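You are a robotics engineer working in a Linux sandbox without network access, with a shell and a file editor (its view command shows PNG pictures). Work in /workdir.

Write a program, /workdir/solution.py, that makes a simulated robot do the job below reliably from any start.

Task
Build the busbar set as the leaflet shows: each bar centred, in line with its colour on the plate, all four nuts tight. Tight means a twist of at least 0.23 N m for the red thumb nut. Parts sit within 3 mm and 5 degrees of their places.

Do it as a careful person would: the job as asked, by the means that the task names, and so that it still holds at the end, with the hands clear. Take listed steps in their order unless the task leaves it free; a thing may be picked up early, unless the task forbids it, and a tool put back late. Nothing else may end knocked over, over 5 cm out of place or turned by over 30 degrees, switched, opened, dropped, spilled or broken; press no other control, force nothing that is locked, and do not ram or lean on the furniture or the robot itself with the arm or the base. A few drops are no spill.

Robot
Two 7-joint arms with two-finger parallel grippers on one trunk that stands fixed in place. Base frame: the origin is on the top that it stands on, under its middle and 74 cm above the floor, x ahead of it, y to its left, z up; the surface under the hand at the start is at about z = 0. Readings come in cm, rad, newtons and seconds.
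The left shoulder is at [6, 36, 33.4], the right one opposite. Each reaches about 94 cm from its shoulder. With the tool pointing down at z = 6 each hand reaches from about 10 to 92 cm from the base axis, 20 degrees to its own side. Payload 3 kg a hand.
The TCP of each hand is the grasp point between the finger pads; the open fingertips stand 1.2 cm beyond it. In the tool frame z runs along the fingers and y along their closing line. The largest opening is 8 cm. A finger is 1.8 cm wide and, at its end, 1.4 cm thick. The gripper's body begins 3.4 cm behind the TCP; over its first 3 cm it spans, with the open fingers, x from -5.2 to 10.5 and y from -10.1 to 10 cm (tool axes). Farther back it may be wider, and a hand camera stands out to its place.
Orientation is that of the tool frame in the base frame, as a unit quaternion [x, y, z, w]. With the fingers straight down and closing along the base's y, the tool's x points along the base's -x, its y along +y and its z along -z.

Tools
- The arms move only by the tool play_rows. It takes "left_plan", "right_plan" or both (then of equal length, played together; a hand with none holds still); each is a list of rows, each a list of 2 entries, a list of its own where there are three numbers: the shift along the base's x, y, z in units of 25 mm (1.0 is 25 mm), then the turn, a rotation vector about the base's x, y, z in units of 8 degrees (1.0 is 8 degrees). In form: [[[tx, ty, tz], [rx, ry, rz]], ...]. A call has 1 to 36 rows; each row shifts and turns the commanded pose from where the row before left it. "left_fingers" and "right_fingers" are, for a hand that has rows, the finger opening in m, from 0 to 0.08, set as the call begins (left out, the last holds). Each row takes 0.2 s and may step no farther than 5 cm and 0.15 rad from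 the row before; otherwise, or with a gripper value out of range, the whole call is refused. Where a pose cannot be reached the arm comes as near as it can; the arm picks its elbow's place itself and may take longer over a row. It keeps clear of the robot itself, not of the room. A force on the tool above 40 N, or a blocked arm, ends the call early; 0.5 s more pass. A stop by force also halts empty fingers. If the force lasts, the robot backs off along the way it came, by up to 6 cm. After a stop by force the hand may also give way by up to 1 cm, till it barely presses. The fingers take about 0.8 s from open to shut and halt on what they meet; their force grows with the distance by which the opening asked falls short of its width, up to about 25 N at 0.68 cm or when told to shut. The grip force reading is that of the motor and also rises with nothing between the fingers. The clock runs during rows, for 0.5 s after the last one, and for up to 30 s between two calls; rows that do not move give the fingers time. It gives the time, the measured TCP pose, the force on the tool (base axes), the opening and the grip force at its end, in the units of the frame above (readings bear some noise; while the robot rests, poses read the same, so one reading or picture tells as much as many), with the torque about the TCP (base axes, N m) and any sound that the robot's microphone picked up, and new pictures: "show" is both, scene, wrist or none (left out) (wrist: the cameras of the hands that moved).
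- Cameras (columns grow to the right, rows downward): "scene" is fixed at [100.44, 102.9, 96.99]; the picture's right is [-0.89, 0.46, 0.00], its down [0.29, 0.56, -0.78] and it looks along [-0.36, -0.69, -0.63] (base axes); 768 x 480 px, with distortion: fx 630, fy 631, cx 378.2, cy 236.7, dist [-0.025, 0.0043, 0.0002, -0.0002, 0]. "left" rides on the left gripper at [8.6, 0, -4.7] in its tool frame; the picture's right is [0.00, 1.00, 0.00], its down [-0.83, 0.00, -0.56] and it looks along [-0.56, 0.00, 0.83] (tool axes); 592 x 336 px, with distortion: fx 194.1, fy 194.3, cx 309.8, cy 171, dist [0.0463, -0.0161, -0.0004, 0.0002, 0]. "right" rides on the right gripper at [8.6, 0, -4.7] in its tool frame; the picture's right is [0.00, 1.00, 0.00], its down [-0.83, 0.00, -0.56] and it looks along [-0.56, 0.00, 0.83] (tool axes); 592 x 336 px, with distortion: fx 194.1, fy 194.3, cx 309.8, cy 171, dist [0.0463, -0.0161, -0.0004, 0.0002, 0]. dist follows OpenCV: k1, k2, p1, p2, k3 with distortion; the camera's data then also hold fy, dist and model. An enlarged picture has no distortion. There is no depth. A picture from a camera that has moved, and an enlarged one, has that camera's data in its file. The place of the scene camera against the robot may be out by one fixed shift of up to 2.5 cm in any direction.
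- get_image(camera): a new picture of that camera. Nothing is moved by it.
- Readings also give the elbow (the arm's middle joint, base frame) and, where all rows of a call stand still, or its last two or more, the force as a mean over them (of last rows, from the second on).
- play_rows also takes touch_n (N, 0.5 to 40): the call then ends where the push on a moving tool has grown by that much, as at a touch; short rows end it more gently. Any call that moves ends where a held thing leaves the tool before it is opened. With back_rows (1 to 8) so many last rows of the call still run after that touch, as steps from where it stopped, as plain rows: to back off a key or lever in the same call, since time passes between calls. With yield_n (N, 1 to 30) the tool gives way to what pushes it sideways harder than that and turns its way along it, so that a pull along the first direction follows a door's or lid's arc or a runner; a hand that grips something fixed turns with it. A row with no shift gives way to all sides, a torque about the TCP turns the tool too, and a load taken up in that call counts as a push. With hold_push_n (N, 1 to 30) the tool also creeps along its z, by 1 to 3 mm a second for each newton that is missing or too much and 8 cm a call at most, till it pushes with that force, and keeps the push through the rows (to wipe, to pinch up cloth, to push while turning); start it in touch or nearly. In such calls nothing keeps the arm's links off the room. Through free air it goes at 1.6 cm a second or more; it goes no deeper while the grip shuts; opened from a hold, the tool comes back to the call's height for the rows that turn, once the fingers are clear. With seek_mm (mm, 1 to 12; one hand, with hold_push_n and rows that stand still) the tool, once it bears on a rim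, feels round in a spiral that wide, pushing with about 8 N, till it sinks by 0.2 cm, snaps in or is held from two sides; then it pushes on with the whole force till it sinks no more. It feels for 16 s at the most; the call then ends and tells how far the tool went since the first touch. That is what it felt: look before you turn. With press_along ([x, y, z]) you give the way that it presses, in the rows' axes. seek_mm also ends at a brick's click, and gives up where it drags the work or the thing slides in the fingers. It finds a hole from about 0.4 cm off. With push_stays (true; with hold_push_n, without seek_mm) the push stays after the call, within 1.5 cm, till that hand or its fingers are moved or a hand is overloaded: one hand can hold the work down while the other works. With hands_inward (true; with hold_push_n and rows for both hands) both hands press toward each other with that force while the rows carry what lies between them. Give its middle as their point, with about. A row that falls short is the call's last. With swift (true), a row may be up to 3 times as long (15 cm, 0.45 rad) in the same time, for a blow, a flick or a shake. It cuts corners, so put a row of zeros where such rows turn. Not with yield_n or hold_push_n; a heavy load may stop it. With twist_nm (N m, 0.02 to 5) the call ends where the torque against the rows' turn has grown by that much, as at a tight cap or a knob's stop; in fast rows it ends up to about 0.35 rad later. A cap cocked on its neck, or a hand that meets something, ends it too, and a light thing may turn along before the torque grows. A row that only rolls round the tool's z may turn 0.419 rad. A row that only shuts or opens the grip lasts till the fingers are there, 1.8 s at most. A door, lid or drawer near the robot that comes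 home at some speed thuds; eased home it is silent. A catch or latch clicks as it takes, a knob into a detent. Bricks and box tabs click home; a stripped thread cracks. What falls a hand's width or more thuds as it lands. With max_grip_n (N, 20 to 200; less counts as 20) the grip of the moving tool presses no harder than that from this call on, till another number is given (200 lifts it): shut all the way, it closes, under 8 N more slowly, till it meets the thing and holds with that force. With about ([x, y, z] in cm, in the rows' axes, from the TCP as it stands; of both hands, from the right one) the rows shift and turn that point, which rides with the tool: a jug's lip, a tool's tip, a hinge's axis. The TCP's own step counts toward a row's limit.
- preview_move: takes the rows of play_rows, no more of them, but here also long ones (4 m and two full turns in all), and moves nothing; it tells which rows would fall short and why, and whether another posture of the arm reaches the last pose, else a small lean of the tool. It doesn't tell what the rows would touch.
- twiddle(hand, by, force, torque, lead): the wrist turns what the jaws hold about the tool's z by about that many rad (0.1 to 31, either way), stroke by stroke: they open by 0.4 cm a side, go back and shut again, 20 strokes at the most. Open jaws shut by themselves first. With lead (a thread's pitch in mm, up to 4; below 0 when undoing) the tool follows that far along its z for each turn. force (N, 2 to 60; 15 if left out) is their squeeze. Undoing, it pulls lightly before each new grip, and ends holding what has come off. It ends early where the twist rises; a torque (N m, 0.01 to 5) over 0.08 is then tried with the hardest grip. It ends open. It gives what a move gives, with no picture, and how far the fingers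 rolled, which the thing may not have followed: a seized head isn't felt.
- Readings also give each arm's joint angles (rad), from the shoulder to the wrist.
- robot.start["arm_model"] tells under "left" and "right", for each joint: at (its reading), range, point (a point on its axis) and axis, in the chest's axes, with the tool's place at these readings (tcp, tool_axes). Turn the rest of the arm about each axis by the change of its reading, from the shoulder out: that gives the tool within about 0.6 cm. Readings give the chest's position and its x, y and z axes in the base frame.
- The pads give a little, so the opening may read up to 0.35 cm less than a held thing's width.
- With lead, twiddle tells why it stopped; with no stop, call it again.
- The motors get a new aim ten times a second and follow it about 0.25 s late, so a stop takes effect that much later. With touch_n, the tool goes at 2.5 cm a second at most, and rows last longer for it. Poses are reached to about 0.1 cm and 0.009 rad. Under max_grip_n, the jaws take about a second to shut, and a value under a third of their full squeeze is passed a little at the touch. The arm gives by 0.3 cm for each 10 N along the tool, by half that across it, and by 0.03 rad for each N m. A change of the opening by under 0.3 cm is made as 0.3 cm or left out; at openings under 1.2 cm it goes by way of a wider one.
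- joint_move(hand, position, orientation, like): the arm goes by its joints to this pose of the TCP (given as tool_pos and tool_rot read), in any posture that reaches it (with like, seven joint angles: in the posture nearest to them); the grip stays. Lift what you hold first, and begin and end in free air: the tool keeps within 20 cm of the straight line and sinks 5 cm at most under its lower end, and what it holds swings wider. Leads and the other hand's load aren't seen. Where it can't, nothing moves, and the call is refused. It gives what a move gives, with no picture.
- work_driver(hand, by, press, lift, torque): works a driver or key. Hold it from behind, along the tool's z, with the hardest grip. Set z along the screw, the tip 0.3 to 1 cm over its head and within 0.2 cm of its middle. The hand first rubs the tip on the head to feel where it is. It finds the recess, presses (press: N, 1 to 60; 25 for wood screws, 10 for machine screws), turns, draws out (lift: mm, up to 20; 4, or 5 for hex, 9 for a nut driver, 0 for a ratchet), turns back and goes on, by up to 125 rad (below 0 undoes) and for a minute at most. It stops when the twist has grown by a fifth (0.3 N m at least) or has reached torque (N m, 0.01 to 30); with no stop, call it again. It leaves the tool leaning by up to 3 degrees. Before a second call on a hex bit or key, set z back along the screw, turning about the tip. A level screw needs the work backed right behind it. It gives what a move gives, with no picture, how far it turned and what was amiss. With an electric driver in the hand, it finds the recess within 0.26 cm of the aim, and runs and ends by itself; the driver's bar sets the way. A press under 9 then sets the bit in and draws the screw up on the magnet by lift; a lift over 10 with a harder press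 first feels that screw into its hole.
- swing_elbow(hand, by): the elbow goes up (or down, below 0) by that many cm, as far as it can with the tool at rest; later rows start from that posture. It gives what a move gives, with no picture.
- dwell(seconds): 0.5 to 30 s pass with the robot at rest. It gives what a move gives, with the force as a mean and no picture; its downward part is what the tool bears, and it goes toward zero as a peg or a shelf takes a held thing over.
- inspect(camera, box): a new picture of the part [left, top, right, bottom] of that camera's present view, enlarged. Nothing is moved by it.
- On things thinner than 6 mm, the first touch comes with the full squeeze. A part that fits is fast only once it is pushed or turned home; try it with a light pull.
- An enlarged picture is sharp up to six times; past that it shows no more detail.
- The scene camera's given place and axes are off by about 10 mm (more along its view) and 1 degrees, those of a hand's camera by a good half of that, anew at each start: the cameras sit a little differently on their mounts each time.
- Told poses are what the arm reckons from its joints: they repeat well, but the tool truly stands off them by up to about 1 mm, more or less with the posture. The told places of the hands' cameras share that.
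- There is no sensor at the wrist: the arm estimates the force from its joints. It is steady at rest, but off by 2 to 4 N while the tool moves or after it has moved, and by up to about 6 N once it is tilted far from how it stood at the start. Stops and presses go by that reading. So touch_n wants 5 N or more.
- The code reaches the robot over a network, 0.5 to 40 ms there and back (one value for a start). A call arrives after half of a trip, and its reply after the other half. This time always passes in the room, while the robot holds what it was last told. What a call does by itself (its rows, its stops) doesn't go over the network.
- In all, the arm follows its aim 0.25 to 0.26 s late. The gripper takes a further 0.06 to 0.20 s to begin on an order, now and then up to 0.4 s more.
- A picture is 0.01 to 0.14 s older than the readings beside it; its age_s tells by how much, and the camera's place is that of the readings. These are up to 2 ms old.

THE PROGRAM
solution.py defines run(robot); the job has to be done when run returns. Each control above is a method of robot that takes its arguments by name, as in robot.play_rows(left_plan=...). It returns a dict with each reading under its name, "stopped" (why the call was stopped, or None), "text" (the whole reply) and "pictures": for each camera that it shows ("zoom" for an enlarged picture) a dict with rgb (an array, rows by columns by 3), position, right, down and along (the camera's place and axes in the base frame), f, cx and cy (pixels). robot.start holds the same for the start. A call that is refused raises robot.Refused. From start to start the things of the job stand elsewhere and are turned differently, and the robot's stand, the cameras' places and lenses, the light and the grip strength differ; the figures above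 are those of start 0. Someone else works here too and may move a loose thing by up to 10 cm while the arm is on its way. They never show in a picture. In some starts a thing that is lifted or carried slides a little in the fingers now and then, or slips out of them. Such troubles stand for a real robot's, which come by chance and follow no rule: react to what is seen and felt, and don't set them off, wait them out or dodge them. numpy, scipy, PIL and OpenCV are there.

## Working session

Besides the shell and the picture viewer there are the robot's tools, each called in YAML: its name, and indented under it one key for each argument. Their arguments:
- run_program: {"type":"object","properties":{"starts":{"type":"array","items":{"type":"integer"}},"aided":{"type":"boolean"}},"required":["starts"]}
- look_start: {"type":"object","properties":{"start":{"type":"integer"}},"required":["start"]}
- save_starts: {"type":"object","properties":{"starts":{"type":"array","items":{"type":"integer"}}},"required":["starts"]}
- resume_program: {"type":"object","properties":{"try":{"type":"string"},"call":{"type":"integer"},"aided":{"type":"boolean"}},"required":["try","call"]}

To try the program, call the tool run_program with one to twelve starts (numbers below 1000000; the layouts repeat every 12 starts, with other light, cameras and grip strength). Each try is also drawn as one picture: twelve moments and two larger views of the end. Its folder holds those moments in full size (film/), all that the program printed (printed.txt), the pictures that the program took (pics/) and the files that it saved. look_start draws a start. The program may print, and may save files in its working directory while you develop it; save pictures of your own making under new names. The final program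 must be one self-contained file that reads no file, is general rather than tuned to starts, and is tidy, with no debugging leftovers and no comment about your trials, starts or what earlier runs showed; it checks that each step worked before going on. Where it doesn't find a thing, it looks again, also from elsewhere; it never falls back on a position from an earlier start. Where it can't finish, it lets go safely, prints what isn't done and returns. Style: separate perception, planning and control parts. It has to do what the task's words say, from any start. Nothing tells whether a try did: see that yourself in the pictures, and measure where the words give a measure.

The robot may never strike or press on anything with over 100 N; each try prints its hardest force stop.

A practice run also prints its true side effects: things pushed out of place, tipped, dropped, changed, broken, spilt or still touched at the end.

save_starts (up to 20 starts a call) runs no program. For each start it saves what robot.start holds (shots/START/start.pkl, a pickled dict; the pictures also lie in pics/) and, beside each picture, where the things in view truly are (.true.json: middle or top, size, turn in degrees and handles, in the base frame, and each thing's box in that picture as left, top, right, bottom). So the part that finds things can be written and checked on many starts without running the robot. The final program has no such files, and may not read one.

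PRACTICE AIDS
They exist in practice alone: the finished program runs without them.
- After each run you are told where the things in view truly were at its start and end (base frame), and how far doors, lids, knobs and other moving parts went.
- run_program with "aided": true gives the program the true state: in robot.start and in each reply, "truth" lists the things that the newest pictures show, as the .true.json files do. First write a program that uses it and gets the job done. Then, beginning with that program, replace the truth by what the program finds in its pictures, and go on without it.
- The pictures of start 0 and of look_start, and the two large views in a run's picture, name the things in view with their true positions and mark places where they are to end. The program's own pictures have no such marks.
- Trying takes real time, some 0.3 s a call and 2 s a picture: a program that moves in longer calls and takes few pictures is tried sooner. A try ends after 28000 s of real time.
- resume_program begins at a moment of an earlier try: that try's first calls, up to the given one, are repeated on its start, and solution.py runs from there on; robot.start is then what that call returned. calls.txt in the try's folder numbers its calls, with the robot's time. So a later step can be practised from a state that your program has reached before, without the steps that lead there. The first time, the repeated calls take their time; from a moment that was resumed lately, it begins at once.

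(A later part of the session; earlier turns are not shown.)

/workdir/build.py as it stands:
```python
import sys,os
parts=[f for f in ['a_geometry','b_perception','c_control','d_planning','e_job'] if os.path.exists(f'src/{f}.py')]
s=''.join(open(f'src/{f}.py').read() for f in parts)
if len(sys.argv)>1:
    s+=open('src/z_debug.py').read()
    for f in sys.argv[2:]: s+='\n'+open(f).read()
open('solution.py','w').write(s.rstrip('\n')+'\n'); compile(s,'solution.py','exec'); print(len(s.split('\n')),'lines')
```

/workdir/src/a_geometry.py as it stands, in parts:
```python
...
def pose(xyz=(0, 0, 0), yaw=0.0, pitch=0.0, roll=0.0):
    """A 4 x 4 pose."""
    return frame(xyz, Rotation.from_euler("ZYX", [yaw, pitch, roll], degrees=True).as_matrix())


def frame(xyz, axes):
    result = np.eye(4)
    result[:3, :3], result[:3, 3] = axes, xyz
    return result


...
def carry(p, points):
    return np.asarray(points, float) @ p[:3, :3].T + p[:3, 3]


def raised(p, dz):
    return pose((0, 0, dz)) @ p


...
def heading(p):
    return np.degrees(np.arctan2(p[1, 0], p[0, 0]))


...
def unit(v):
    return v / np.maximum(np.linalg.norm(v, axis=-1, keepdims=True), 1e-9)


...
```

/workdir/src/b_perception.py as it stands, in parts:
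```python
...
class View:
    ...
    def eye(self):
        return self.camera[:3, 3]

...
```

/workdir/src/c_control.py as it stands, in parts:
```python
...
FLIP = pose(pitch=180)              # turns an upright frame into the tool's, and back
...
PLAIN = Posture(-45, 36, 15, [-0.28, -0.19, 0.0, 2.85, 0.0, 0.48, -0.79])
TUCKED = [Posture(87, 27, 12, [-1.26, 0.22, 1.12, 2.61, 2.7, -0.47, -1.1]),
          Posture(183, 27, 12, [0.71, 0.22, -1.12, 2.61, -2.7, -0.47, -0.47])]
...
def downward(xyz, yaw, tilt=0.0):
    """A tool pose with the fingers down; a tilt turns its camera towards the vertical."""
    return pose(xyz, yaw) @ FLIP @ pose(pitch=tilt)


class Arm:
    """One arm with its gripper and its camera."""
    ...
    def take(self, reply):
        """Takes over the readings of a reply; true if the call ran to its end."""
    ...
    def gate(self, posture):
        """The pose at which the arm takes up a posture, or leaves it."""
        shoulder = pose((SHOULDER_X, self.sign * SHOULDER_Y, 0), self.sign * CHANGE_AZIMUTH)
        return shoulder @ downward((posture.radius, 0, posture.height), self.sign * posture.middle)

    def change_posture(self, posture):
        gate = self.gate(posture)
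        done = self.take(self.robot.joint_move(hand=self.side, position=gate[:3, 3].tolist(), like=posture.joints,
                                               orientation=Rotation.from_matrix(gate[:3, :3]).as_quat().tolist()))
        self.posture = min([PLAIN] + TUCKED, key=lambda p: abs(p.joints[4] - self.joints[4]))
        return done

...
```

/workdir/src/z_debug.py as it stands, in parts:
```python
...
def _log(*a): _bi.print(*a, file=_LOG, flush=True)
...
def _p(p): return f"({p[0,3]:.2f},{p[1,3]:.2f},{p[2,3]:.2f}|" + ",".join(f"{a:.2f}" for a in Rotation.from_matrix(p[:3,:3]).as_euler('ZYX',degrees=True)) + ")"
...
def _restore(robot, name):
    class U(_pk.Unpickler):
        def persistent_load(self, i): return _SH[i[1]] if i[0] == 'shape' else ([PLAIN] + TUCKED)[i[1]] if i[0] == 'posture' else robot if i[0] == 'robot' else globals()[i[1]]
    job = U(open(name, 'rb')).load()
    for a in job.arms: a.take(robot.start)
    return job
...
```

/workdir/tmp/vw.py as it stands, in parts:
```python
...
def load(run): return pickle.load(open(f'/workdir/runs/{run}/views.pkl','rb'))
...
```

run_program:
  starts: [2,4,10,11]
  aided: true

```text
start 2: the program ran to its end; ended at 212 s after 122 calls; force stops 0; side effects: bb blue is still touched; picture: runs/021_start2/film.png
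truly, at the start (base frame, cm): brown support middle [65.7, -10.2, 1.3], turned 176.0 degrees; grey clamp middle [48.6, 22.0, 1.0], turned 175.0 degrees; brown support middle [60.4, -10.4, 1.3], turned 172.0 degrees; grey clamp middle [40.7, 26.0, 1.0], turned -169.0 degrees; red busbar middle [38.3, -42.7, 1.8], turned 111.0 degrees; yellow busbar middle [46.2, -39.8, 1.8], turned 111.0 degrees; blue busbar middle [34.4, -44.2, 1.8], turned 111.0 degrees; black busbar middle [42.2, -41.2, 1.8], turned 111.0 degrees; phase barrier middle [30.4, -45.7, 3.1], turned 111.0 degrees; phase barrier middle [26.5, -47.1, 3.1], turned 111.0 degrees; phase barrier middle [22.6, -48.6, 3.1], turned 111.0 degrees; clear shroud middle [62.2, 18.1, 1.2], turned 72.0 degrees; red thumb nut middle [65.9, -25.0, 0.8], turned 76.0 degrees; red thumb nut middle [58.0, -26.4, 0.8], turned 86.0 degrees; red thumb nut middle [67.9, 2.5, 0.8], turned 82.0 degrees; red thumb nut middle [61.7, 1.8, 0.8], turned 76.0 degrees
truly, at the end (base frame, cm): brown support middle [44.3, -16.8, 2.6], turned 82.0 degrees; grey clamp middle [48.6, 22.0, 1.0], turned 175.0 degrees; brown support middle [46.6, 0.1, 2.6], turned -97.0 degrees; grey clamp middle [40.7, 26.0, 1.0], turned -169.0 degrees; red busbar middle [40.4, -7.7, 4.1], turned 82.0 degrees; yellow busbar middle [43.8, -8.1, 4.1], turned 82.0 degrees; blue busbar middle [32.0, -43.4, 11.1], turned 77.0 degrees; black busbar middle [42.2, -41.2, 1.8], turned 111.0 degrees; phase barrier middle [30.4, -45.7, 3.1], turned 111.0 degrees; phase barrier middle [26.5, -47.1, 3.1], turned 111.0 degrees; phase barrier middle [22.6, -48.6, 3.1], turned 111.0 degrees; clear shroud middle [62.2, 18.1, 1.2], turned 72.0 degrees; red thumb nut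 middle [65.9, -25.0, 0.8], turned 76.0 degrees; red thumb nut middle [58.0, -26.4, 0.8], turned 86.0 degrees; red thumb nut middle [67.9, 2.5, 0.8], turned 82.0 degrees; red thumb nut middle [61.7, 1.8, 0.8], turned 76.0 degrees
^^^^^^^^^^^^^^^^^^
                                           orientation=Rotation.from_matrix(gate[:3, :3]).as_quat().tolist()))
                                           ^^^^^^^^^^^^^^^^^^^^^^^^^^^^^^^^^^^^^^^^^^^^^^^^^^^^^^^^^^^^^^^^^^
  File "solution.py", line 1386, in call
    try: rep = getattr(self._r, n)(**k)
               ~~~~~~~~~~~~~~~~~~~^^^^^
           ~~~~~~~~~~~~^^
Refused: it found no way there; nothing moved

## red bar: 0.6 mm from its place
## yellow bar: 1.4 mm from its place
 real 238

start 4: the program ran to its end; ended at 429 s after 264 calls; force stops 0; side effects: bb high2 is still touched; picture: runs/021_start4/film.png
truly, at the start (base frame, cm): brown support middle [66.0, -3.4, 1.3], turned -179.0 degrees; grey clamp middle [46.0, 30.8, 1.0], turned 171.0 degrees; brown support middle [60.6, -1.7, 1.3], turned -179.0 degrees; grey clamp middle [31.1, 21.6, 1.0], turned 145.0 degrees; red busbar middle [57.7, -35.3, 1.8], turned 87.0 degrees; yellow busbar middle [66.1, -35.8, 1.8], turned 87.0 degrees; blue busbar middle [53.5, -35.1, 1.8], turned 87.0 degrees; black busbar middle [61.9, -35.5, 1.8], turned 87.0 degrees; phase barrier middle [49.3, -34.9, 3.1], turned 87.0 degrees; phase barrier middle [45.1, -34.7, 3.1], turned 87.0 degrees; phase barrier middle [40.9, -34.5, 3.1], turned 87.0 degrees; clear shroud middle [61.0, 27.4, 1.2], turned 86.0 degrees; red thumb nut middle [66.9, -16.6, 0.8], turned 66.0 degrees; red thumb nut middle [61.2, -16.3, 0.8], turned 91.0 degrees; red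 thumb nut middle [67.2, 11.7, 0.8], turned 90.0 degrees; red thumb nut middle [61.3, 12.5, 0.8], turned 95.0 degrees
truly, at the end (base frame, cm): brown support middle [46.4, -11.2, 2.6], turned 90.0 degrees; grey clamp middle [46.3, -11.2, 5.3], turned 91.0 degrees; brown support middle [46.2, 5.8, 2.6], turned -89.0 degrees; grey clamp middle [33.1, 38.1, 10.8], turned -167.0 degrees; red busbar middle [41.2, -2.7, 4.1], turned 91.0 degrees; yellow busbar middle [44.6, -2.6, 4.1], turned 91.0 degrees; blue busbar middle [48.0, -2.6, 4.1], turned 91.0 degrees; black busbar middle [51.4, -2.5, 4.1], turned 91.0 degrees; phase barrier middle [46.3, -2.6, 4.0], turned 91.0 degrees; phase barrier middle [42.9, -2.7, 4.0], turned 91.0 degrees; phase barrier middle [49.7, -2.6, 4.0], turned 91.0 degrees; clear shroud middle [61.0, 27.4, 1.2], turned 86.0 degrees; red thumb nut middle [66.9, -16.6, 0.8], turned 66.0 degrees; red thumb nut middle [61.2, -16.3, 0.8], turned 91.0 degrees; red thumb nut middle [67.2, 11.7, 0.8], turned 90.0 degrees; red thumb nut middle [61.3, 12.5, 0.8], turned 95.0 degrees
^^^^^^^^^^^^^^^^^^
                                           orientation=Rotation.from_matrix(gate[:3, :3]).as_quat().tolist()))
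                                           ^^^^^^^^^^^^^^^^^^^^^^^^^^^^^^^^^^^^^^^^^^^^^^^^^^^^^^^^^^^^^^^^^^
  File "solution.py", line 1386, in call
    try: rep = getattr(self._r, n)(**k)
               ~~~~~~~~~~~~~~~~~~~^^^^^
           ~~~~~~~~~~~~^^
Refused: it found no way there; nothing moved

## the clamp has slipped out of the fingers
## right clamp: 1.3 mm from its place
 real 451

start 10: the program ran to its end; ended at 202 s after 118 calls; force stops 0; side effects: bb blue is still touched; picture: runs/021_start10/film.png
truly, at the start (base frame, cm): brown support middle [63.3, -10.6, 1.3], turned 169.0 degrees; grey clamp middle [48.0, 25.7, 1.0], turned 168.0 degrees; brown support middle [57.4, -9.4, 1.3], turned 169.0 degrees; grey clamp middle [37.9, 23.7, 1.0], turned 172.0 degrees; red busbar middle [40.6, -41.1, 1.8], turned 66.0 degrees; yellow busbar middle [48.3, -44.6, 1.8], turned 66.0 degrees; blue busbar middle [36.8, -39.4, 1.8], turned 66.0 degrees; black busbar middle [44.4, -42.9, 1.8], turned 66.0 degrees; phase barrier middle [33.0, -37.6, 3.1], turned 66.0 degrees; phase barrier middle [29.1, -35.9, 3.1], turned 66.0 degrees; phase barrier middle [25.3, -34.1, 3.1], turned 66.0 degrees; clear shroud middle [60.1, 18.6, 1.2], turned 79.0 degrees; red thumb nut middle [58.8, -26.3, 0.8], turned 77.0 degrees; red thumb nut middle [54.4, -23.9, 0.8], turned 82.0 degrees; red thumb nut middle [65.3, 2.4, 0.8], turned 87.0 degrees; red thumb nut middle [58.3, 3.1, 0.8], turned 79.0 degrees
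truly, at the end (base frame, cm): brown support middle [43.0, 0.4, 2.6], turned -98.0 degrees; grey clamp middle [48.0, 25.7, 1.0], turned 168.0 degrees; brown support middle [40.6, -16.5, 2.6], turned 82.0 degrees; grey clamp middle [37.9, 23.7, 1.0], turned 172.0 degrees; red busbar middle [36.7, -7.3, 4.1], turned 82.0 degrees; yellow busbar middle [40.2, -7.7, 4.1], turned 82.0 degrees; blue busbar middle [32.0, -43.5, 11.1], turned 77.0 degrees; black busbar middle [44.4, -42.9, 1.8], turned 66.0 degrees; phase barrier middle [33.0, -37.6, 3.1], turned 66.0 degrees; phase barrier middle [29.1, -35.9, 3.1], turned 66.0 degrees; phase barrier middle [25.3, -34.1, 3.1], turned 66.0 degrees; clear shroud middle [60.1, 18.6, 1.2], turned 79.0 degrees; red thumb nut middle [58.8, -26.3, 0.8], turned 77.0 degrees; red thumb nut middle [54.4, -23.9, 0.8], turned 82.0 degrees; red thumb nut middle [65.3, 2.4, 0.8], turned 87.0 degrees; red thumb nut middle [58.3, 3.1, 0.8], turned 79.0 degrees
^^^^^^^^^^^^^^^^^^
                                           orientation=Rotation.from_matrix(gate[:3, :3]).as_quat().tolist()))
                                           ^^^^^^^^^^^^^^^^^^^^^^^^^^^^^^^^^^^^^^^^^^^^^^^^^^^^^^^^^^^^^^^^^^
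  File "solution.py", line 1386, in call
    try: rep = getattr(self._r, n)(**k)
               ~~~~~~~~~~~~~~~~~~~^^^^^
           ~~~~~~~~~~~~^^
Refused: it found no way there; nothing moved

## red bar: 0.1 mm from its place
## yellow bar: 0.4 mm from its place
 real 224

start 11: the program ran to its end; ended at 269 s after 162 calls; force stops 0; side effects: bb barrier3 is still touched; picture: runs/021_start11/film.png
truly, at the start (base frame, cm): brown support middle [67.4, 1.9, 1.3], turned -171.0 degrees; grey clamp middle [42.7, 25.8, 1.0], turned -179.0 degrees; brown support middle [61.5, 1.5, 1.3], turned -172.0 degrees; grey clamp middle [30.5, 28.1, 1.0], turned 155.0 degrees; red busbar middle [53.4, -34.7, 1.8], turned 97.0 degrees; yellow busbar middle [61.8, -33.6, 1.8], turned 97.0 degrees; blue busbar middle [49.3, -35.2, 1.8], turned 97.0 degrees; black busbar middle [57.6, -34.1, 1.8], turned 97.0 degrees; phase barrier middle [45.1, -35.8, 3.1], turned 97.0 degrees; phase barrier middle [41.0, -36.3, 3.1], turned 97.0 degrees; phase barrier middle [36.8, -36.8, 3.1], turned 97.0 degrees; clear shroud middle [57.3, 31.2, 1.2], turned 97.0 degrees; red thumb nut middle [66.3, -19.7, 0.8], turned 61.0 degrees; red thumb nut middle [66.7, -13.1, 0.8], turned 75.0 degrees; red thumb nut middle [65.5, 16.2, 0.8], turned 95.0 degrees; red thumb nut middle [60.3, 16.3, 0.8], turned 88.0 degrees
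truly, at the end (base frame, cm): brown support middle [47.1, -9.8, 2.6], turned 94.0 degrees; grey clamp middle [42.7, 25.8, 1.0], turned -179.0 degrees; brown support middle [46.0, 7.2, 2.6], turned -86.0 degrees; grey clamp middle [30.5, 28.1, 1.0], turned 155.0 degrees; red busbar middle [41.5, -1.7, 4.1], turned 94.0 degrees; yellow busbar middle [44.9, -1.5, 4.1], turned 94.0 degrees; blue busbar middle [48.2, -1.2, 4.1], turned 93.0 degrees; black busbar middle [51.6, -0.9, 4.1], turned 94.0 degrees; phase barrier middle [45.1, -35.8, 3.1], turned 97.0 degrees; phase barrier middle [40.9, -36.3, 3.1], turned 97.0 degrees; phase barrier middle [32.0, -43.4, 9.7], turned 77.0 degrees; clear shroud middle [57.3, 31.2, 1.2], turned 97.0 degrees; red thumb nut middle [66.3, -19.7, 0.8], turned 61.0 degrees; red thumb nut middle [66.7, -13.1, 0.8], turned 75.0 degrees; red thumb nut middle [65.5, 16.2, 0.8], turned 95.0 degrees; red thumb nut middle [60.3, 16.3, 0.8], turned 88.0 degrees
^^^^^^^^^^^^^^^^^^
                                           orientation=Rotation.from_matrix(gate[:3, :3]).as_quat().tolist()))
                                           ^^^^^^^^^^^^^^^^^^^^^^^^^^^^^^^^^^^^^^^^^^^^^^^^^^^^^^^^^^^^^^^^^^
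  File "solution.py", line 1386, in call
    try: rep = getattr(self._r, n)(**k)
               ~~~~~~~~~~~~~~~~~~~^^^^^
           ~~~~~~~~~~~~^^
Refused: it found no way there; nothing moved

## blue bar: 0.9 mm from its place
## black bar: 0.9 mm from its place
 real 289
```

```bash
cd /workdir && grep -v "TRUTH\|fit \|view" runs/021_start11/log.txt | grep -B16 REFUSED | sed 's/F\[.*M\[[^]]*\]//' | cut -c1-260; tail -3 runs/021_start11/calls.txt
cat > exp.py <<'E'
def _main(robot):
    arm=Arm(robot,'right'); arm.posture=TUCKED[1]
    def jm(p,q,tag):
        _log(tag)
        k={} if q is None else dict(like=[float(v) for v in q])
        try: arm.take(robot.joint_move(hand='right',position=p[:3,3].tolist(),orientation=Rotation.from_matrix(p[:3,:3]).as_quat().tolist(),**k)); return True
        except robot.Refused: return False
    def back():
        try: arm.change_posture(TUCKED[1]); return True
        except robot.Refused: return False
    g=arm.gate(PLAIN); here=arm.pose.copy(); q=np.array(PLAIN.joints)
    jm(raised(here,-0.5),arm.joints,'tiny')
    h=heading(here@FLIP)
    for tag,p,l in (('higher',raised(g,4),q),('lower',raised(g,-2),q),('further',pose((4,0,0))@g,q),('same heading',downward(g[:3,3],h),q+[0,0,0,0,0,0,-2.3]),('h90',downward(g[:3,3],90),q+[0,0,0,0,0,0,-1.0])):
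        if jm(p,l,tag) and not back(): break
E
python3 build.py debug exp.py
```

```text
  > confirm call 148 real 273  black bar
    #149 t249.7 r (51.57,-0.91,15.99|93.51,13.90,0.02) w8.01    
## black bar: 0.9 mm from its place
===== fill call 150 real 275 barrier 1
  > approach call 150 real 275 right (36.70,-36.77,0.75|-82.60,-0.02,-0.19) hold[0.   0.   4.65] open1.60 room0.81
    #151 t253.6 r (40.57,-45.98,14.95|29.18,0.00,-0.00) w8.01    
    #152 t258.3 r (31.96,-43.42,12.01|-103.24,-0.07,0.09) w8.01    
    #153 t259.8 r (36.70,-36.78,11.92|-82.46,0.10,-0.24) w8.01  [-0.96  0.36  1.1   2.51  2.51 -0.56 -1.03] EL[20.39, -43.72, 61.7]  
    #155 t261.6 r (36.76,-36.86,7.55|-82.78,-0.17,0.15) w1.56  [-0.73  0.42  0.9   2.54  2.33 -0.46 -0.82] EL[23.4, -43.11, 60.09]  
  > take call 156 real 283 right (36.73,-36.83,0.75|-82.82,0.04,-0.19) hold[0.   0.   4.65] open1.60 room0.88
    #157 t262.6 r (36.78,-36.82,7.49|-82.78,-0.17,0.15) w1.56  [-0.73  0.42  0.89  2.54  2.32 -0.46 -0.82] EL[23.51, -43.01, 60.11]  
    #158 t264.4 r (36.81,-36.83,5.44|-82.78,-0.17,0.15) w1.56  [-0.62  0.45  0.79  2.54  2.24 -0.41 -0.72] EL[24.9, -42.3, 59.27]  
    #159 t265.3 r (36.82,-36.83,5.42|-82.78,0.10,-0.24) w0.24  [-0.64  0.47  0.8   2.54  2.24 -0.42 -0.74] EL[24.99, -42.8, 59.11]  
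    #160 t266.8 r (36.78,-36.82,7.89|-82.78,0.10,-0.24) w0.24  [-0.77  0.43  0.93  2.53  2.34 -0.48 -0.84] EL[23.3, -43.5, 60.09]  
  > insert call 160 real 287 barrier 1
    #161 t268.6 r (31.94,-43.42,12.02|-103.07,-0.12,0.34) w0.24  [-1.3   0.22  1.16  2.62  2.68 -0.47 -1.07] EL[15.99, -43.7, 63.5]  
REFUSED joint_move it found no way there; nothing moved
159 265.3 s play_rows
160 266.8 s play_rows
161 268.6 s play_rows
1442 lines
```

resume_program:
  try: "021_start11"
  call: 161

```text
start 11: the program ran to its end; ended at 269 s after 0 calls; force stops 0; side effects: bb barrier3 is still touched; picture: runs/022_start11/film.png
truly, at the start (base frame, cm): brown support middle [67.4, 1.9, 1.3], turned -171.0 degrees; grey clamp middle [42.7, 25.8, 1.0], turned -179.0 degrees; brown support middle [61.5, 1.5, 1.3], turned -172.0 degrees; grey clamp middle [30.5, 28.1, 1.0], turned 155.0 degrees; red busbar middle [53.4, -34.7, 1.8], turned 97.0 degrees; yellow busbar middle [61.8, -33.6, 1.8], turned 97.0 degrees; blue busbar middle [49.3, -35.2, 1.8], turned 97.0 degrees; black busbar middle [57.6, -34.1, 1.8], turned 97.0 degrees; phase barrier middle [45.1, -35.8, 3.1], turned 97.0 degrees; phase barrier middle [41.0, -36.3, 3.1], turned 97.0 degrees; phase barrier middle [36.8, -36.8, 3.1], turned 97.0 degrees; clear shroud middle [57.3, 31.2, 1.2], turned 97.0 degrees; red thumb nut middle [66.3, -19.7, 0.8], turned 61.0 degrees; red thumb nut middle [66.7, -13.1, 0.8], turned 75.0 degrees; red thumb nut middle [65.5, 16.2, 0.8], turned 95.0 degrees; red thumb nut middle [60.3, 16.3, 0.8], turned 88.0 degrees
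truly, at the end (base frame, cm): brown support middle [47.1, -9.8, 2.6], turned 94.0 degrees; grey clamp middle [42.7, 25.8, 1.0], turned -179.0 degrees; brown support middle [46.0, 7.2, 2.6], turned -86.0 degrees; grey clamp middle [30.5, 28.1, 1.0], turned 155.0 degrees; red busbar middle [41.5, -1.7, 4.1], turned 94.0 degrees; yellow busbar middle [44.9, -1.5, 4.1], turned 94.0 degrees; blue busbar middle [48.2, -1.2, 4.1], turned 93.0 degrees; black busbar middle [51.6, -0.9, 4.1], turned 94.0 degrees; phase barrier middle [45.1, -35.8, 3.1], turned 97.0 degrees; phase barrier middle [40.9, -36.3, 3.1], turned 97.0 degrees; phase barrier middle [32.0, -43.4, 9.7], turned 77.0 degrees; clear shroud middle [57.3, 31.2, 1.2], turned 97.0 degrees; red thumb nut middle [66.3, -19.7, 0.8], turned 61.0 degrees; red thumb nut middle [66.7, -13.1, 0.8], turned 75.0 degrees; red thumb nut middle [65.5, 16.2, 0.8], turned 95.0 degrees; red thumb nut middle [60.3, 16.3, 0.8], turned 88.0 degrees
Traceback (most recent call last):
  File "solution.py", line 1421, in run
    try: _main(_Robot(robot))
         ~~~~~^^^^^^^^^^^^^^^
  File "solution.py", line 1428, in _main
    arm=Arm(robot,'right'); arm.posture=TUCKED[1]
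  File "solution.py", line 722, in __init__
    lens = robot.start["pictures"][side]
           ~~~~~~~~~~~~~~~~~~~~~~~^^^^^^
KeyError: 'right'

 real 226
```

```bash
cd /workdir && cat runs/022_start11/log.txt | sed 's/F\[.*M\[[^]]*\]//' | cut -c1-260
```

```text
Traceback (most recent call last):
  File "solution.py", line 1421, in run
    try: _main(_Robot(robot))
         ~~~~~^^^^^^^^^^^^^^^
  File "solution.py", line 1428, in _main
    arm=Arm(robot,'right'); arm.posture=TUCKED[1]
  File "solution.py", line 722, in __init__
    lens = robot.start["pictures"][side]
           ~~~~~~~~~~~~~~~~~~~~~~~^^^^^^
KeyError: 'right'
```

```bash
cd /workdir && sed -i "s|arm=Arm(robot,'right'); arm.posture=TUCKED\[1\]|arm=_restore(robot,'/workdir/runs/021_start11/state150.pkl').arms[1]; arm.posture=TUCKED[0]|; s|change_posture(TUCKED\[1\])|change_posture(TUCKED[0])|; s|0,0,0,0,0,0,-2.3|0,0,0,0,0,0,2.3|; s|('h90',downward(g\[:3,3\],90),q+\[0,0,0,0,0,0,-1.0\])|('h-45',downward(g[:3,3],-45),q+[0,0,0,0,0,0,1.3])|" exp.py && python3 build.py debug exp.py
```

```text
1442 lines
```

resume_program:
  try: "021_start11"
  call: 161

```text
start 11: the program ran to its end; ended at 270 s after 6 calls; force stops 0; side effects: bb barrier3 is still touched; picture: runs/023_start11/film.png
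truly, at the start (base frame, cm): brown support middle [67.4, 1.9, 1.3], turned -171.0 degrees; grey clamp middle [42.7, 25.8, 1.0], turned -179.0 degrees; brown support middle [61.5, 1.5, 1.3], turned -172.0 degrees; grey clamp middle [30.5, 28.1, 1.0], turned 155.0 degrees; red busbar middle [53.4, -34.7, 1.8], turned 97.0 degrees; yellow busbar middle [61.8, -33.6, 1.8], turned 97.0 degrees; blue busbar middle [49.3, -35.2, 1.8], turned 97.0 degrees; black busbar middle [57.6, -34.1, 1.8], turned 97.0 degrees; phase barrier middle [45.1, -35.8, 3.1], turned 97.0 degrees; phase barrier middle [41.0, -36.3, 3.1], turned 97.0 degrees; phase barrier middle [36.8, -36.8, 3.1], turned 97.0 degrees; clear shroud middle [57.3, 31.2, 1.2], turned 97.0 degrees; red thumb nut middle [66.3, -19.7, 0.8], turned 61.0 degrees; red thumb nut middle [66.7, -13.1, 0.8], turned 75.0 degrees; red thumb nut middle [65.5, 16.2, 0.8], turned 95.0 degrees; red thumb nut middle [60.3, 16.3, 0.8], turned 88.0 degrees
truly, at the end (base frame, cm): brown support middle [47.1, -9.8, 2.6], turned 94.0 degrees; grey clamp middle [42.7, 25.8, 1.0], turned -179.0 degrees; brown support middle [46.0, 7.2, 2.6], turned -86.0 degrees; grey clamp middle [30.5, 28.1, 1.0], turned 155.0 degrees; red busbar middle [41.5, -1.7, 4.1], turned 94.0 degrees; yellow busbar middle [44.9, -1.5, 4.1], turned 94.0 degrees; blue busbar middle [48.2, -1.2, 4.1], turned 93.0 degrees; black busbar middle [51.6, -0.9, 4.1], turned 94.0 degrees; phase barrier middle [45.1, -35.8, 3.1], turned 97.0 degrees; phase barrier middle [40.9, -36.3, 3.1], turned 97.0 degrees; phase barrier middle [32.0, -43.4, 9.2], turned 77.0 degrees; clear shroud middle [57.3, 31.2, 1.2], turned 97.0 degrees; red thumb nut middle [66.3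, -19.7, 0.8], turned 61.0 degrees; red thumb nut middle [66.7, -13.1, 0.8], turned 75.0 degrees; red thumb nut middle [65.5, 16.2, 0.8], turned 95.0 degrees; red thumb nut middle [60.3, 16.3, 0.8], turned 88.0 degrees
 real 4
```

```bash
cd /workdir && cat runs/023_start11/log.txt | sed 's/F\[.*M\[[^]]*\]//' | cut -c1-260
```

```text
    #0 t268.6 l (44.99,48.03,30.11|-45.03,-0.04,-0.11) w7.98    
    #0 t268.6 r (31.95,-43.43,12.03|-103.07,-0.12,0.34) w0.24    
tiny
    #1 t269.4 r (31.95,-43.41,11.53|-102.91,-0.12,0.34) w0.24  [-1.26  0.23  1.13  2.62  2.64 -0.46 -1.04] EL[16.4, -43.99, 63.29]  
higher
REFUSED joint_move it found no way there; nothing moved
lower
REFUSED joint_move it found no way there; nothing moved
further
REFUSED joint_move it found no way there; nothing moved
same heading
REFUSED joint_move it found no way there; nothing moved
h-45
REFUSED joint_move it found no way there; nothing moved
```

```bash
cd /workdir && cat > exp.py <<'E'
class Chain:
    def __init__(self, start, side):
        model = start["arm_model"][side]
        chest = frame(start["chest position"], Rotation.from_matrix(np.transpose(start["chest axes"])).as_matrix())
        self.rest, self.limits = np.array(model["at"]), np.transpose(model["range"])
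        self.points, self.axes = carry(chest, model["point"]), unit(np.array(model["axis"])) @ chest[:3, :3].T
        self.tool = chest @ frame(model["tcp"], Rotation.from_matrix(np.transpose(model["tool_axes"])).as_matrix())
    def forward(self, joints):
        result = np.eye(4)
        for point, turn in zip(self.points, Rotation.from_rotvec(self.axes * (joints - self.rest)[:, None]).as_matrix()):
            result = result @ frame(point - turn @ point, turn)
        return result @ self.tool
def _main(robot):
    arm=_restore(robot,'/workdir/runs/021_start11/state150.pkl').arms[1]; arm.posture=TUCKED[0]
    ch=Chain(_pk.load(open('/workdir/shots/11/start.pkl','rb')),'right')
    def jm(q):
        p=ch.forward(q); _log('to',q,_p(p@FLIP))
        try: arm.take(robot.joint_move(hand='right',position=p[:3,3].tolist(),orientation=Rotation.from_matrix(p[:3,:3]).as_quat().tolist(),like=q.tolist())); return True
        except robot.Refused: return False
    def go(b):
        for n in (1,2,3,4,6):
            a=np.array(arm.joints); _log('n',n)
            if all(jm(a+(b-a)*k/n) for k in range(1,n+1)): return
    go(np.array(PLAIN.joints)); go(np.array(TUCKED[1].joints)); go(np.array(PLAIN.joints))
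E
python3 build.py debug exp.py
```

```text
1451 lines
```

resume_program:
  try: "021_start11"
  call: 161

```text
start 11: the program ran to its end; ended at 288 s after 20 calls; force stops 0; side effects: bb barrier3 is still touched; picture: runs/024_start11/film.png
truly, at the start (base frame, cm): brown support middle [67.4, 1.9, 1.3], turned -171.0 degrees; grey clamp middle [42.7, 25.8, 1.0], turned -179.0 degrees; brown support middle [61.5, 1.5, 1.3], turned -172.0 degrees; grey clamp middle [30.5, 28.1, 1.0], turned 155.0 degrees; red busbar middle [53.4, -34.7, 1.8], turned 97.0 degrees; yellow busbar middle [61.8, -33.6, 1.8], turned 97.0 degrees; blue busbar middle [49.3, -35.2, 1.8], turned 97.0 degrees; black busbar middle [57.6, -34.1, 1.8], turned 97.0 degrees; phase barrier middle [45.1, -35.8, 3.1], turned 97.0 degrees; phase barrier middle [41.0, -36.3, 3.1], turned 97.0 degrees; phase barrier middle [36.8, -36.8, 3.1], turned 97.0 degrees; clear shroud middle [57.3, 31.2, 1.2], turned 97.0 degrees; red thumb nut middle [66.3, -19.7, 0.8], turned 61.0 degrees; red thumb nut middle [66.7, -13.1, 0.8], turned 75.0 degrees; red thumb nut middle [65.5, 16.2, 0.8], turned 95.0 degrees; red thumb nut middle [60.3, 16.3, 0.8], turned 88.0 degrees
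truly, at the end (base frame, cm): brown support middle [47.1, -9.8, 2.6], turned 94.0 degrees; grey clamp middle [42.7, 25.8, 1.0], turned -179.0 degrees; brown support middle [46.0, 7.2, 2.6], turned -86.0 degrees; grey clamp middle [30.5, 28.1, 1.0], turned 155.0 degrees; red busbar middle [41.5, -1.7, 4.1], turned 94.0 degrees; yellow busbar middle [44.9, -1.5, 4.1], turned 94.0 degrees; blue busbar middle [48.2, -1.2, 4.1], turned 93.0 degrees; black busbar middle [51.6, -0.9, 4.1], turned 94.0 degrees; phase barrier middle [45.1, -35.8, 3.1], turned 97.0 degrees; phase barrier middle [40.9, -36.3, 3.1], turned 97.0 degrees; phase barrier middle [40.6, -46.0, 12.7], turned -151.0 degrees; clear shroud middle [57.3, 31.2, 1.2], turned 97.0 degrees; red thumb nut middle [66.3, -19.7, 0.8], turned 61.0 degrees; red thumb nut middle [66.7, -13.1, 0.8], turned 75.0 degrees; red thumb nut middle [65.5, 16.2, 0.8], turned 95.0 degrees; red thumb nut middle [60.3, 16.3, 0.8], turned 88.0 degrees
 real 27
```

```bash
cd /workdir && cat runs/024_start11/log.txt | sed 's/F\[.*M\[[^]]*\]//' | cut -c1-260
```

```text
    #0 t268.6 l (44.99,48.03,30.11|-45.03,-0.04,-0.11) w7.98    
    #0 t268.6 r (31.95,-43.43,12.03|-103.07,-0.12,0.34) w0.24    
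n 1
to [-0.28 -0.19  0.    2.85  0.    0.48 -0.79] (40.65,-45.97,15.10|29.22,-0.07,-0.07)
REFUSED joint_move it found no way there; nothing moved
n 2
to [-0.79  0.02  0.58  2.73  1.34  0.   -0.93] (44.24,-52.61,14.16|-37.15,-20.30,10.04)
REFUSED joint_move it found no way there; nothing moved
n 3
to [-0.96  0.08  0.77  2.7   1.78 -0.15 -0.98] (40.50,-53.13,12.67|-60.96,-17.31,11.65)
REFUSED joint_move it found no way there; nothing moved
n 4
to [-1.04  0.12  0.87  2.68  2.01 -0.23 -1.  ] (38.14,-52.12,11.96|-72.21,-14.12,10.84)
    #4 t270.3 r (38.08,-52.10,11.98|-72.51,-14.14,10.97) w0.24  [-1.05  0.12  0.88  2.68  2.   -0.23 -0.99] EL[15.91, -40.5, 64.19]  
to [-0.79  0.02  0.58  2.73  1.34  0.   -0.93] (44.24,-52.61,14.16|-37.15,-20.30,10.04)
    #5 t271.9 r (44.30,-52.60,14.18|-37.00,-20.13,9.86) w0.24  [-0.84  0.01  0.63  2.74  1.29  0.   -0.89] EL[14.31, -38.01, 64.89]  
to [-0.53 -0.09  0.29  2.79  0.67  0.24 -0.86] (45.17,-48.58,15.27|-1.59,-14.99,4.07)
    #6 t273.5 r (45.20,-48.59,15.29|-1.68,-14.89,4.03) w0.24  [-0.6  -0.09  0.36  2.79  0.68  0.25 -0.86] EL[11.71, -36.4, 65.6]  
to [-0.28 -0.19  0.    2.85  0.    0.48 -0.79] (40.65,-45.97,15.10|29.22,-0.07,-0.07)
    #7 t275.2 r (40.60,-45.98,15.07|29.18,-0.11,-0.03) w0.24  [-0.28 -0.19  0.    2.85  0.    0.48 -0.79] EL[7.98, -36.61, 65.99]  
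n 1
to [ 0.71  0.22 -1.12  2.61 -2.7  -0.47 -0.47] (32.00,-43.54,11.97|161.18,0.22,0.19)
REFUSED joint_move it found no way there; nothing moved
n 2
to [ 0.21  0.02 -0.56  2.73 -1.35  0.   -0.63] (47.33,-41.99,14.25|91.96,9.46,-20.80)
    #9 t277.7 r (47.37,-41.98,14.25|91.92,9.26,-20.93) w0.24  [ 0.06  0.02 -0.41  2.73 -1.36  0.   -0.63] EL[14.3, -38.8, 64.91]  
to [ 0.71  0.22 -1.12  2.61 -2.7  -0.47 -0.47] (32.00,-43.54,11.97|161.18,0.22,0.19)
REFUSED joint_move it found no way there; nothing moved
n 3
to [ 0.28  0.08 -0.64  2.69 -1.8  -0.16 -0.57] (44.31,-39.45,12.59|115.78,10.61,-17.84)
    #11 t279.1 r (44.29,-39.45,12.53|115.93,10.66,-17.67) w0.24  [ 0.28  0.09 -0.65  2.69 -1.8  -0.16 -0.58] EL[16.31, -38.19, 64.3]  
to [ 0.49  0.15 -0.88  2.65 -2.25 -0.31 -0.52] (38.64,-39.56,11.33|139.64,8.05,-10.28)
    #12 t280.4 r (38.63,-39.57,11.37|139.75,8.00,-10.28) w0.24  [ 0.47  0.15 -0.86  2.65 -2.27 -0.31 -0.5 ] EL[17.72, -36.98, 63.89]  
to [ 0.71  0.22 -1.12  2.61 -2.7  -0.47 -0.47] (32.00,-43.54,11.97|161.18,0.22,0.19)
    #13 t281.8 r (32.02,-43.56,11.94|161.25,0.28,0.30) w0.24  [ 0.7   0.22 -1.11  2.61 -2.71 -0.47 -0.46] EL[18.71, -34.91, 63.49]  
n 1
to [-0.28 -0.19  0.    2.85  0.    0.48 -0.79] (40.65,-45.97,15.10|29.22,-0.07,-0.07)
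REFUSED joint_move it found no way there; nothing moved
n 2
to [ 0.21  0.01 -0.56  2.73 -1.35  0.01 -0.62] (47.39,-42.00,14.34|91.87,9.53,-20.94)
REFUSED joint_move it found no way there; nothing moved
n 3
to [ 0.38  0.08 -0.74  2.69 -1.81 -0.15 -0.57] (44.45,-39.55,12.81|115.65,11.18,-17.93)
REFUSED joint_move it found no way there; nothing moved
n 4
to [ 0.46  0.11 -0.83  2.67 -2.03 -0.23 -0.54] (41.87,-39.18,12.05|127.72,10.53,-14.55)
    #17 t283.4 r (41.87,-39.14,12.03|127.67,10.65,-14.73) w0.24  [ 0.43  0.1  -0.81  2.68 -2.   -0.22 -0.58] EL[16.71, -37.69, 64.21]  
to [ 0.21  0.01 -0.56  2.73 -1.35  0.01 -0.62] (47.39,-42.00,14.34|91.87,9.53,-20.94)
    #18 t285.1 r (47.42,-41.99,14.34|91.94,9.68,-20.86) w0.24  [ 0.25  0.01 -0.59  2.73 -1.35  0.01 -0.63] EL[14.11, -38.68, 64.89]  
to [-0.03 -0.09 -0.28  2.79 -0.68  0.24 -0.71] (46.00,-46.07,15.40|58.85,4.08,-15.30)
    #19 t286.7 r (46.03,-46.06,15.36|58.76,3.96,-15.20) w0.24  [-0.02 -0.09 -0.29  2.79 -0.67  0.24 -0.71] EL[11.0, -38.49, 65.6]  
to [-0.28 -0.19  0.    2.85  0.    0.48 -0.79] (40.65,-45.97,15.10|29.22,-0.07,-0.07)
    #20 t288.4 r (40.64,-45.99,15.05|29.43,-0.06,0.22) w0.24  [-0.27 -0.19 -0.01  2.85  0.    0.48 -0.8 ] EL[8.07, -36.7, 66.01]  
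```

```bash
cd /workdir && wc -l src/*.py exp.py
```

```text
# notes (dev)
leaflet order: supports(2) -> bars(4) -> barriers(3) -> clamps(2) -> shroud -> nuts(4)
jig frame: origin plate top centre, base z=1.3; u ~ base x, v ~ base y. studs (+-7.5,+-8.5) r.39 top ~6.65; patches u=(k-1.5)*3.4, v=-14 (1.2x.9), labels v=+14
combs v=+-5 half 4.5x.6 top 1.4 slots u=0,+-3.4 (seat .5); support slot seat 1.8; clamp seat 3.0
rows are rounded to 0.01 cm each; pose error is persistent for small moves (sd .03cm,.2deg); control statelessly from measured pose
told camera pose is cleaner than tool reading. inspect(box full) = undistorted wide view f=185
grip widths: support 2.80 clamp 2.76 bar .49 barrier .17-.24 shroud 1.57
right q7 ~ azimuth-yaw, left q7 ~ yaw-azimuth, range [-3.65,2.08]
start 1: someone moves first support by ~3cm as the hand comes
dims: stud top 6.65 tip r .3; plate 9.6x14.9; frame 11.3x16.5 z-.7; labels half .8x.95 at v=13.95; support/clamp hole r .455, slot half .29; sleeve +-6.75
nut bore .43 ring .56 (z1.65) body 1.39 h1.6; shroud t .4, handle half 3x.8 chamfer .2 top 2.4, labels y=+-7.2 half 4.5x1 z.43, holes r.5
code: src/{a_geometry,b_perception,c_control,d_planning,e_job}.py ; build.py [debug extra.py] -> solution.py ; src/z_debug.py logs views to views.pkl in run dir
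leaflet: leans 29.5 deg, ~41.5 wide, foot >=4.8 from rear studs (hand clears at nut height by ~1); clamps near it in layouts 4,6,8 -> grip at x=-5.3. tmp/leaf.pkl has per-layout plane; tmp/vw.py RUN n n.. draws views to tmp/m.png
  351 src/a_geometry.py
  337 src/b_perception.py
  172 src/c_control.py
  135 src/d_planning.py
  339 src/e_job.py
   91 src/z_debug.py
   24 exp.py
 1449 total
```

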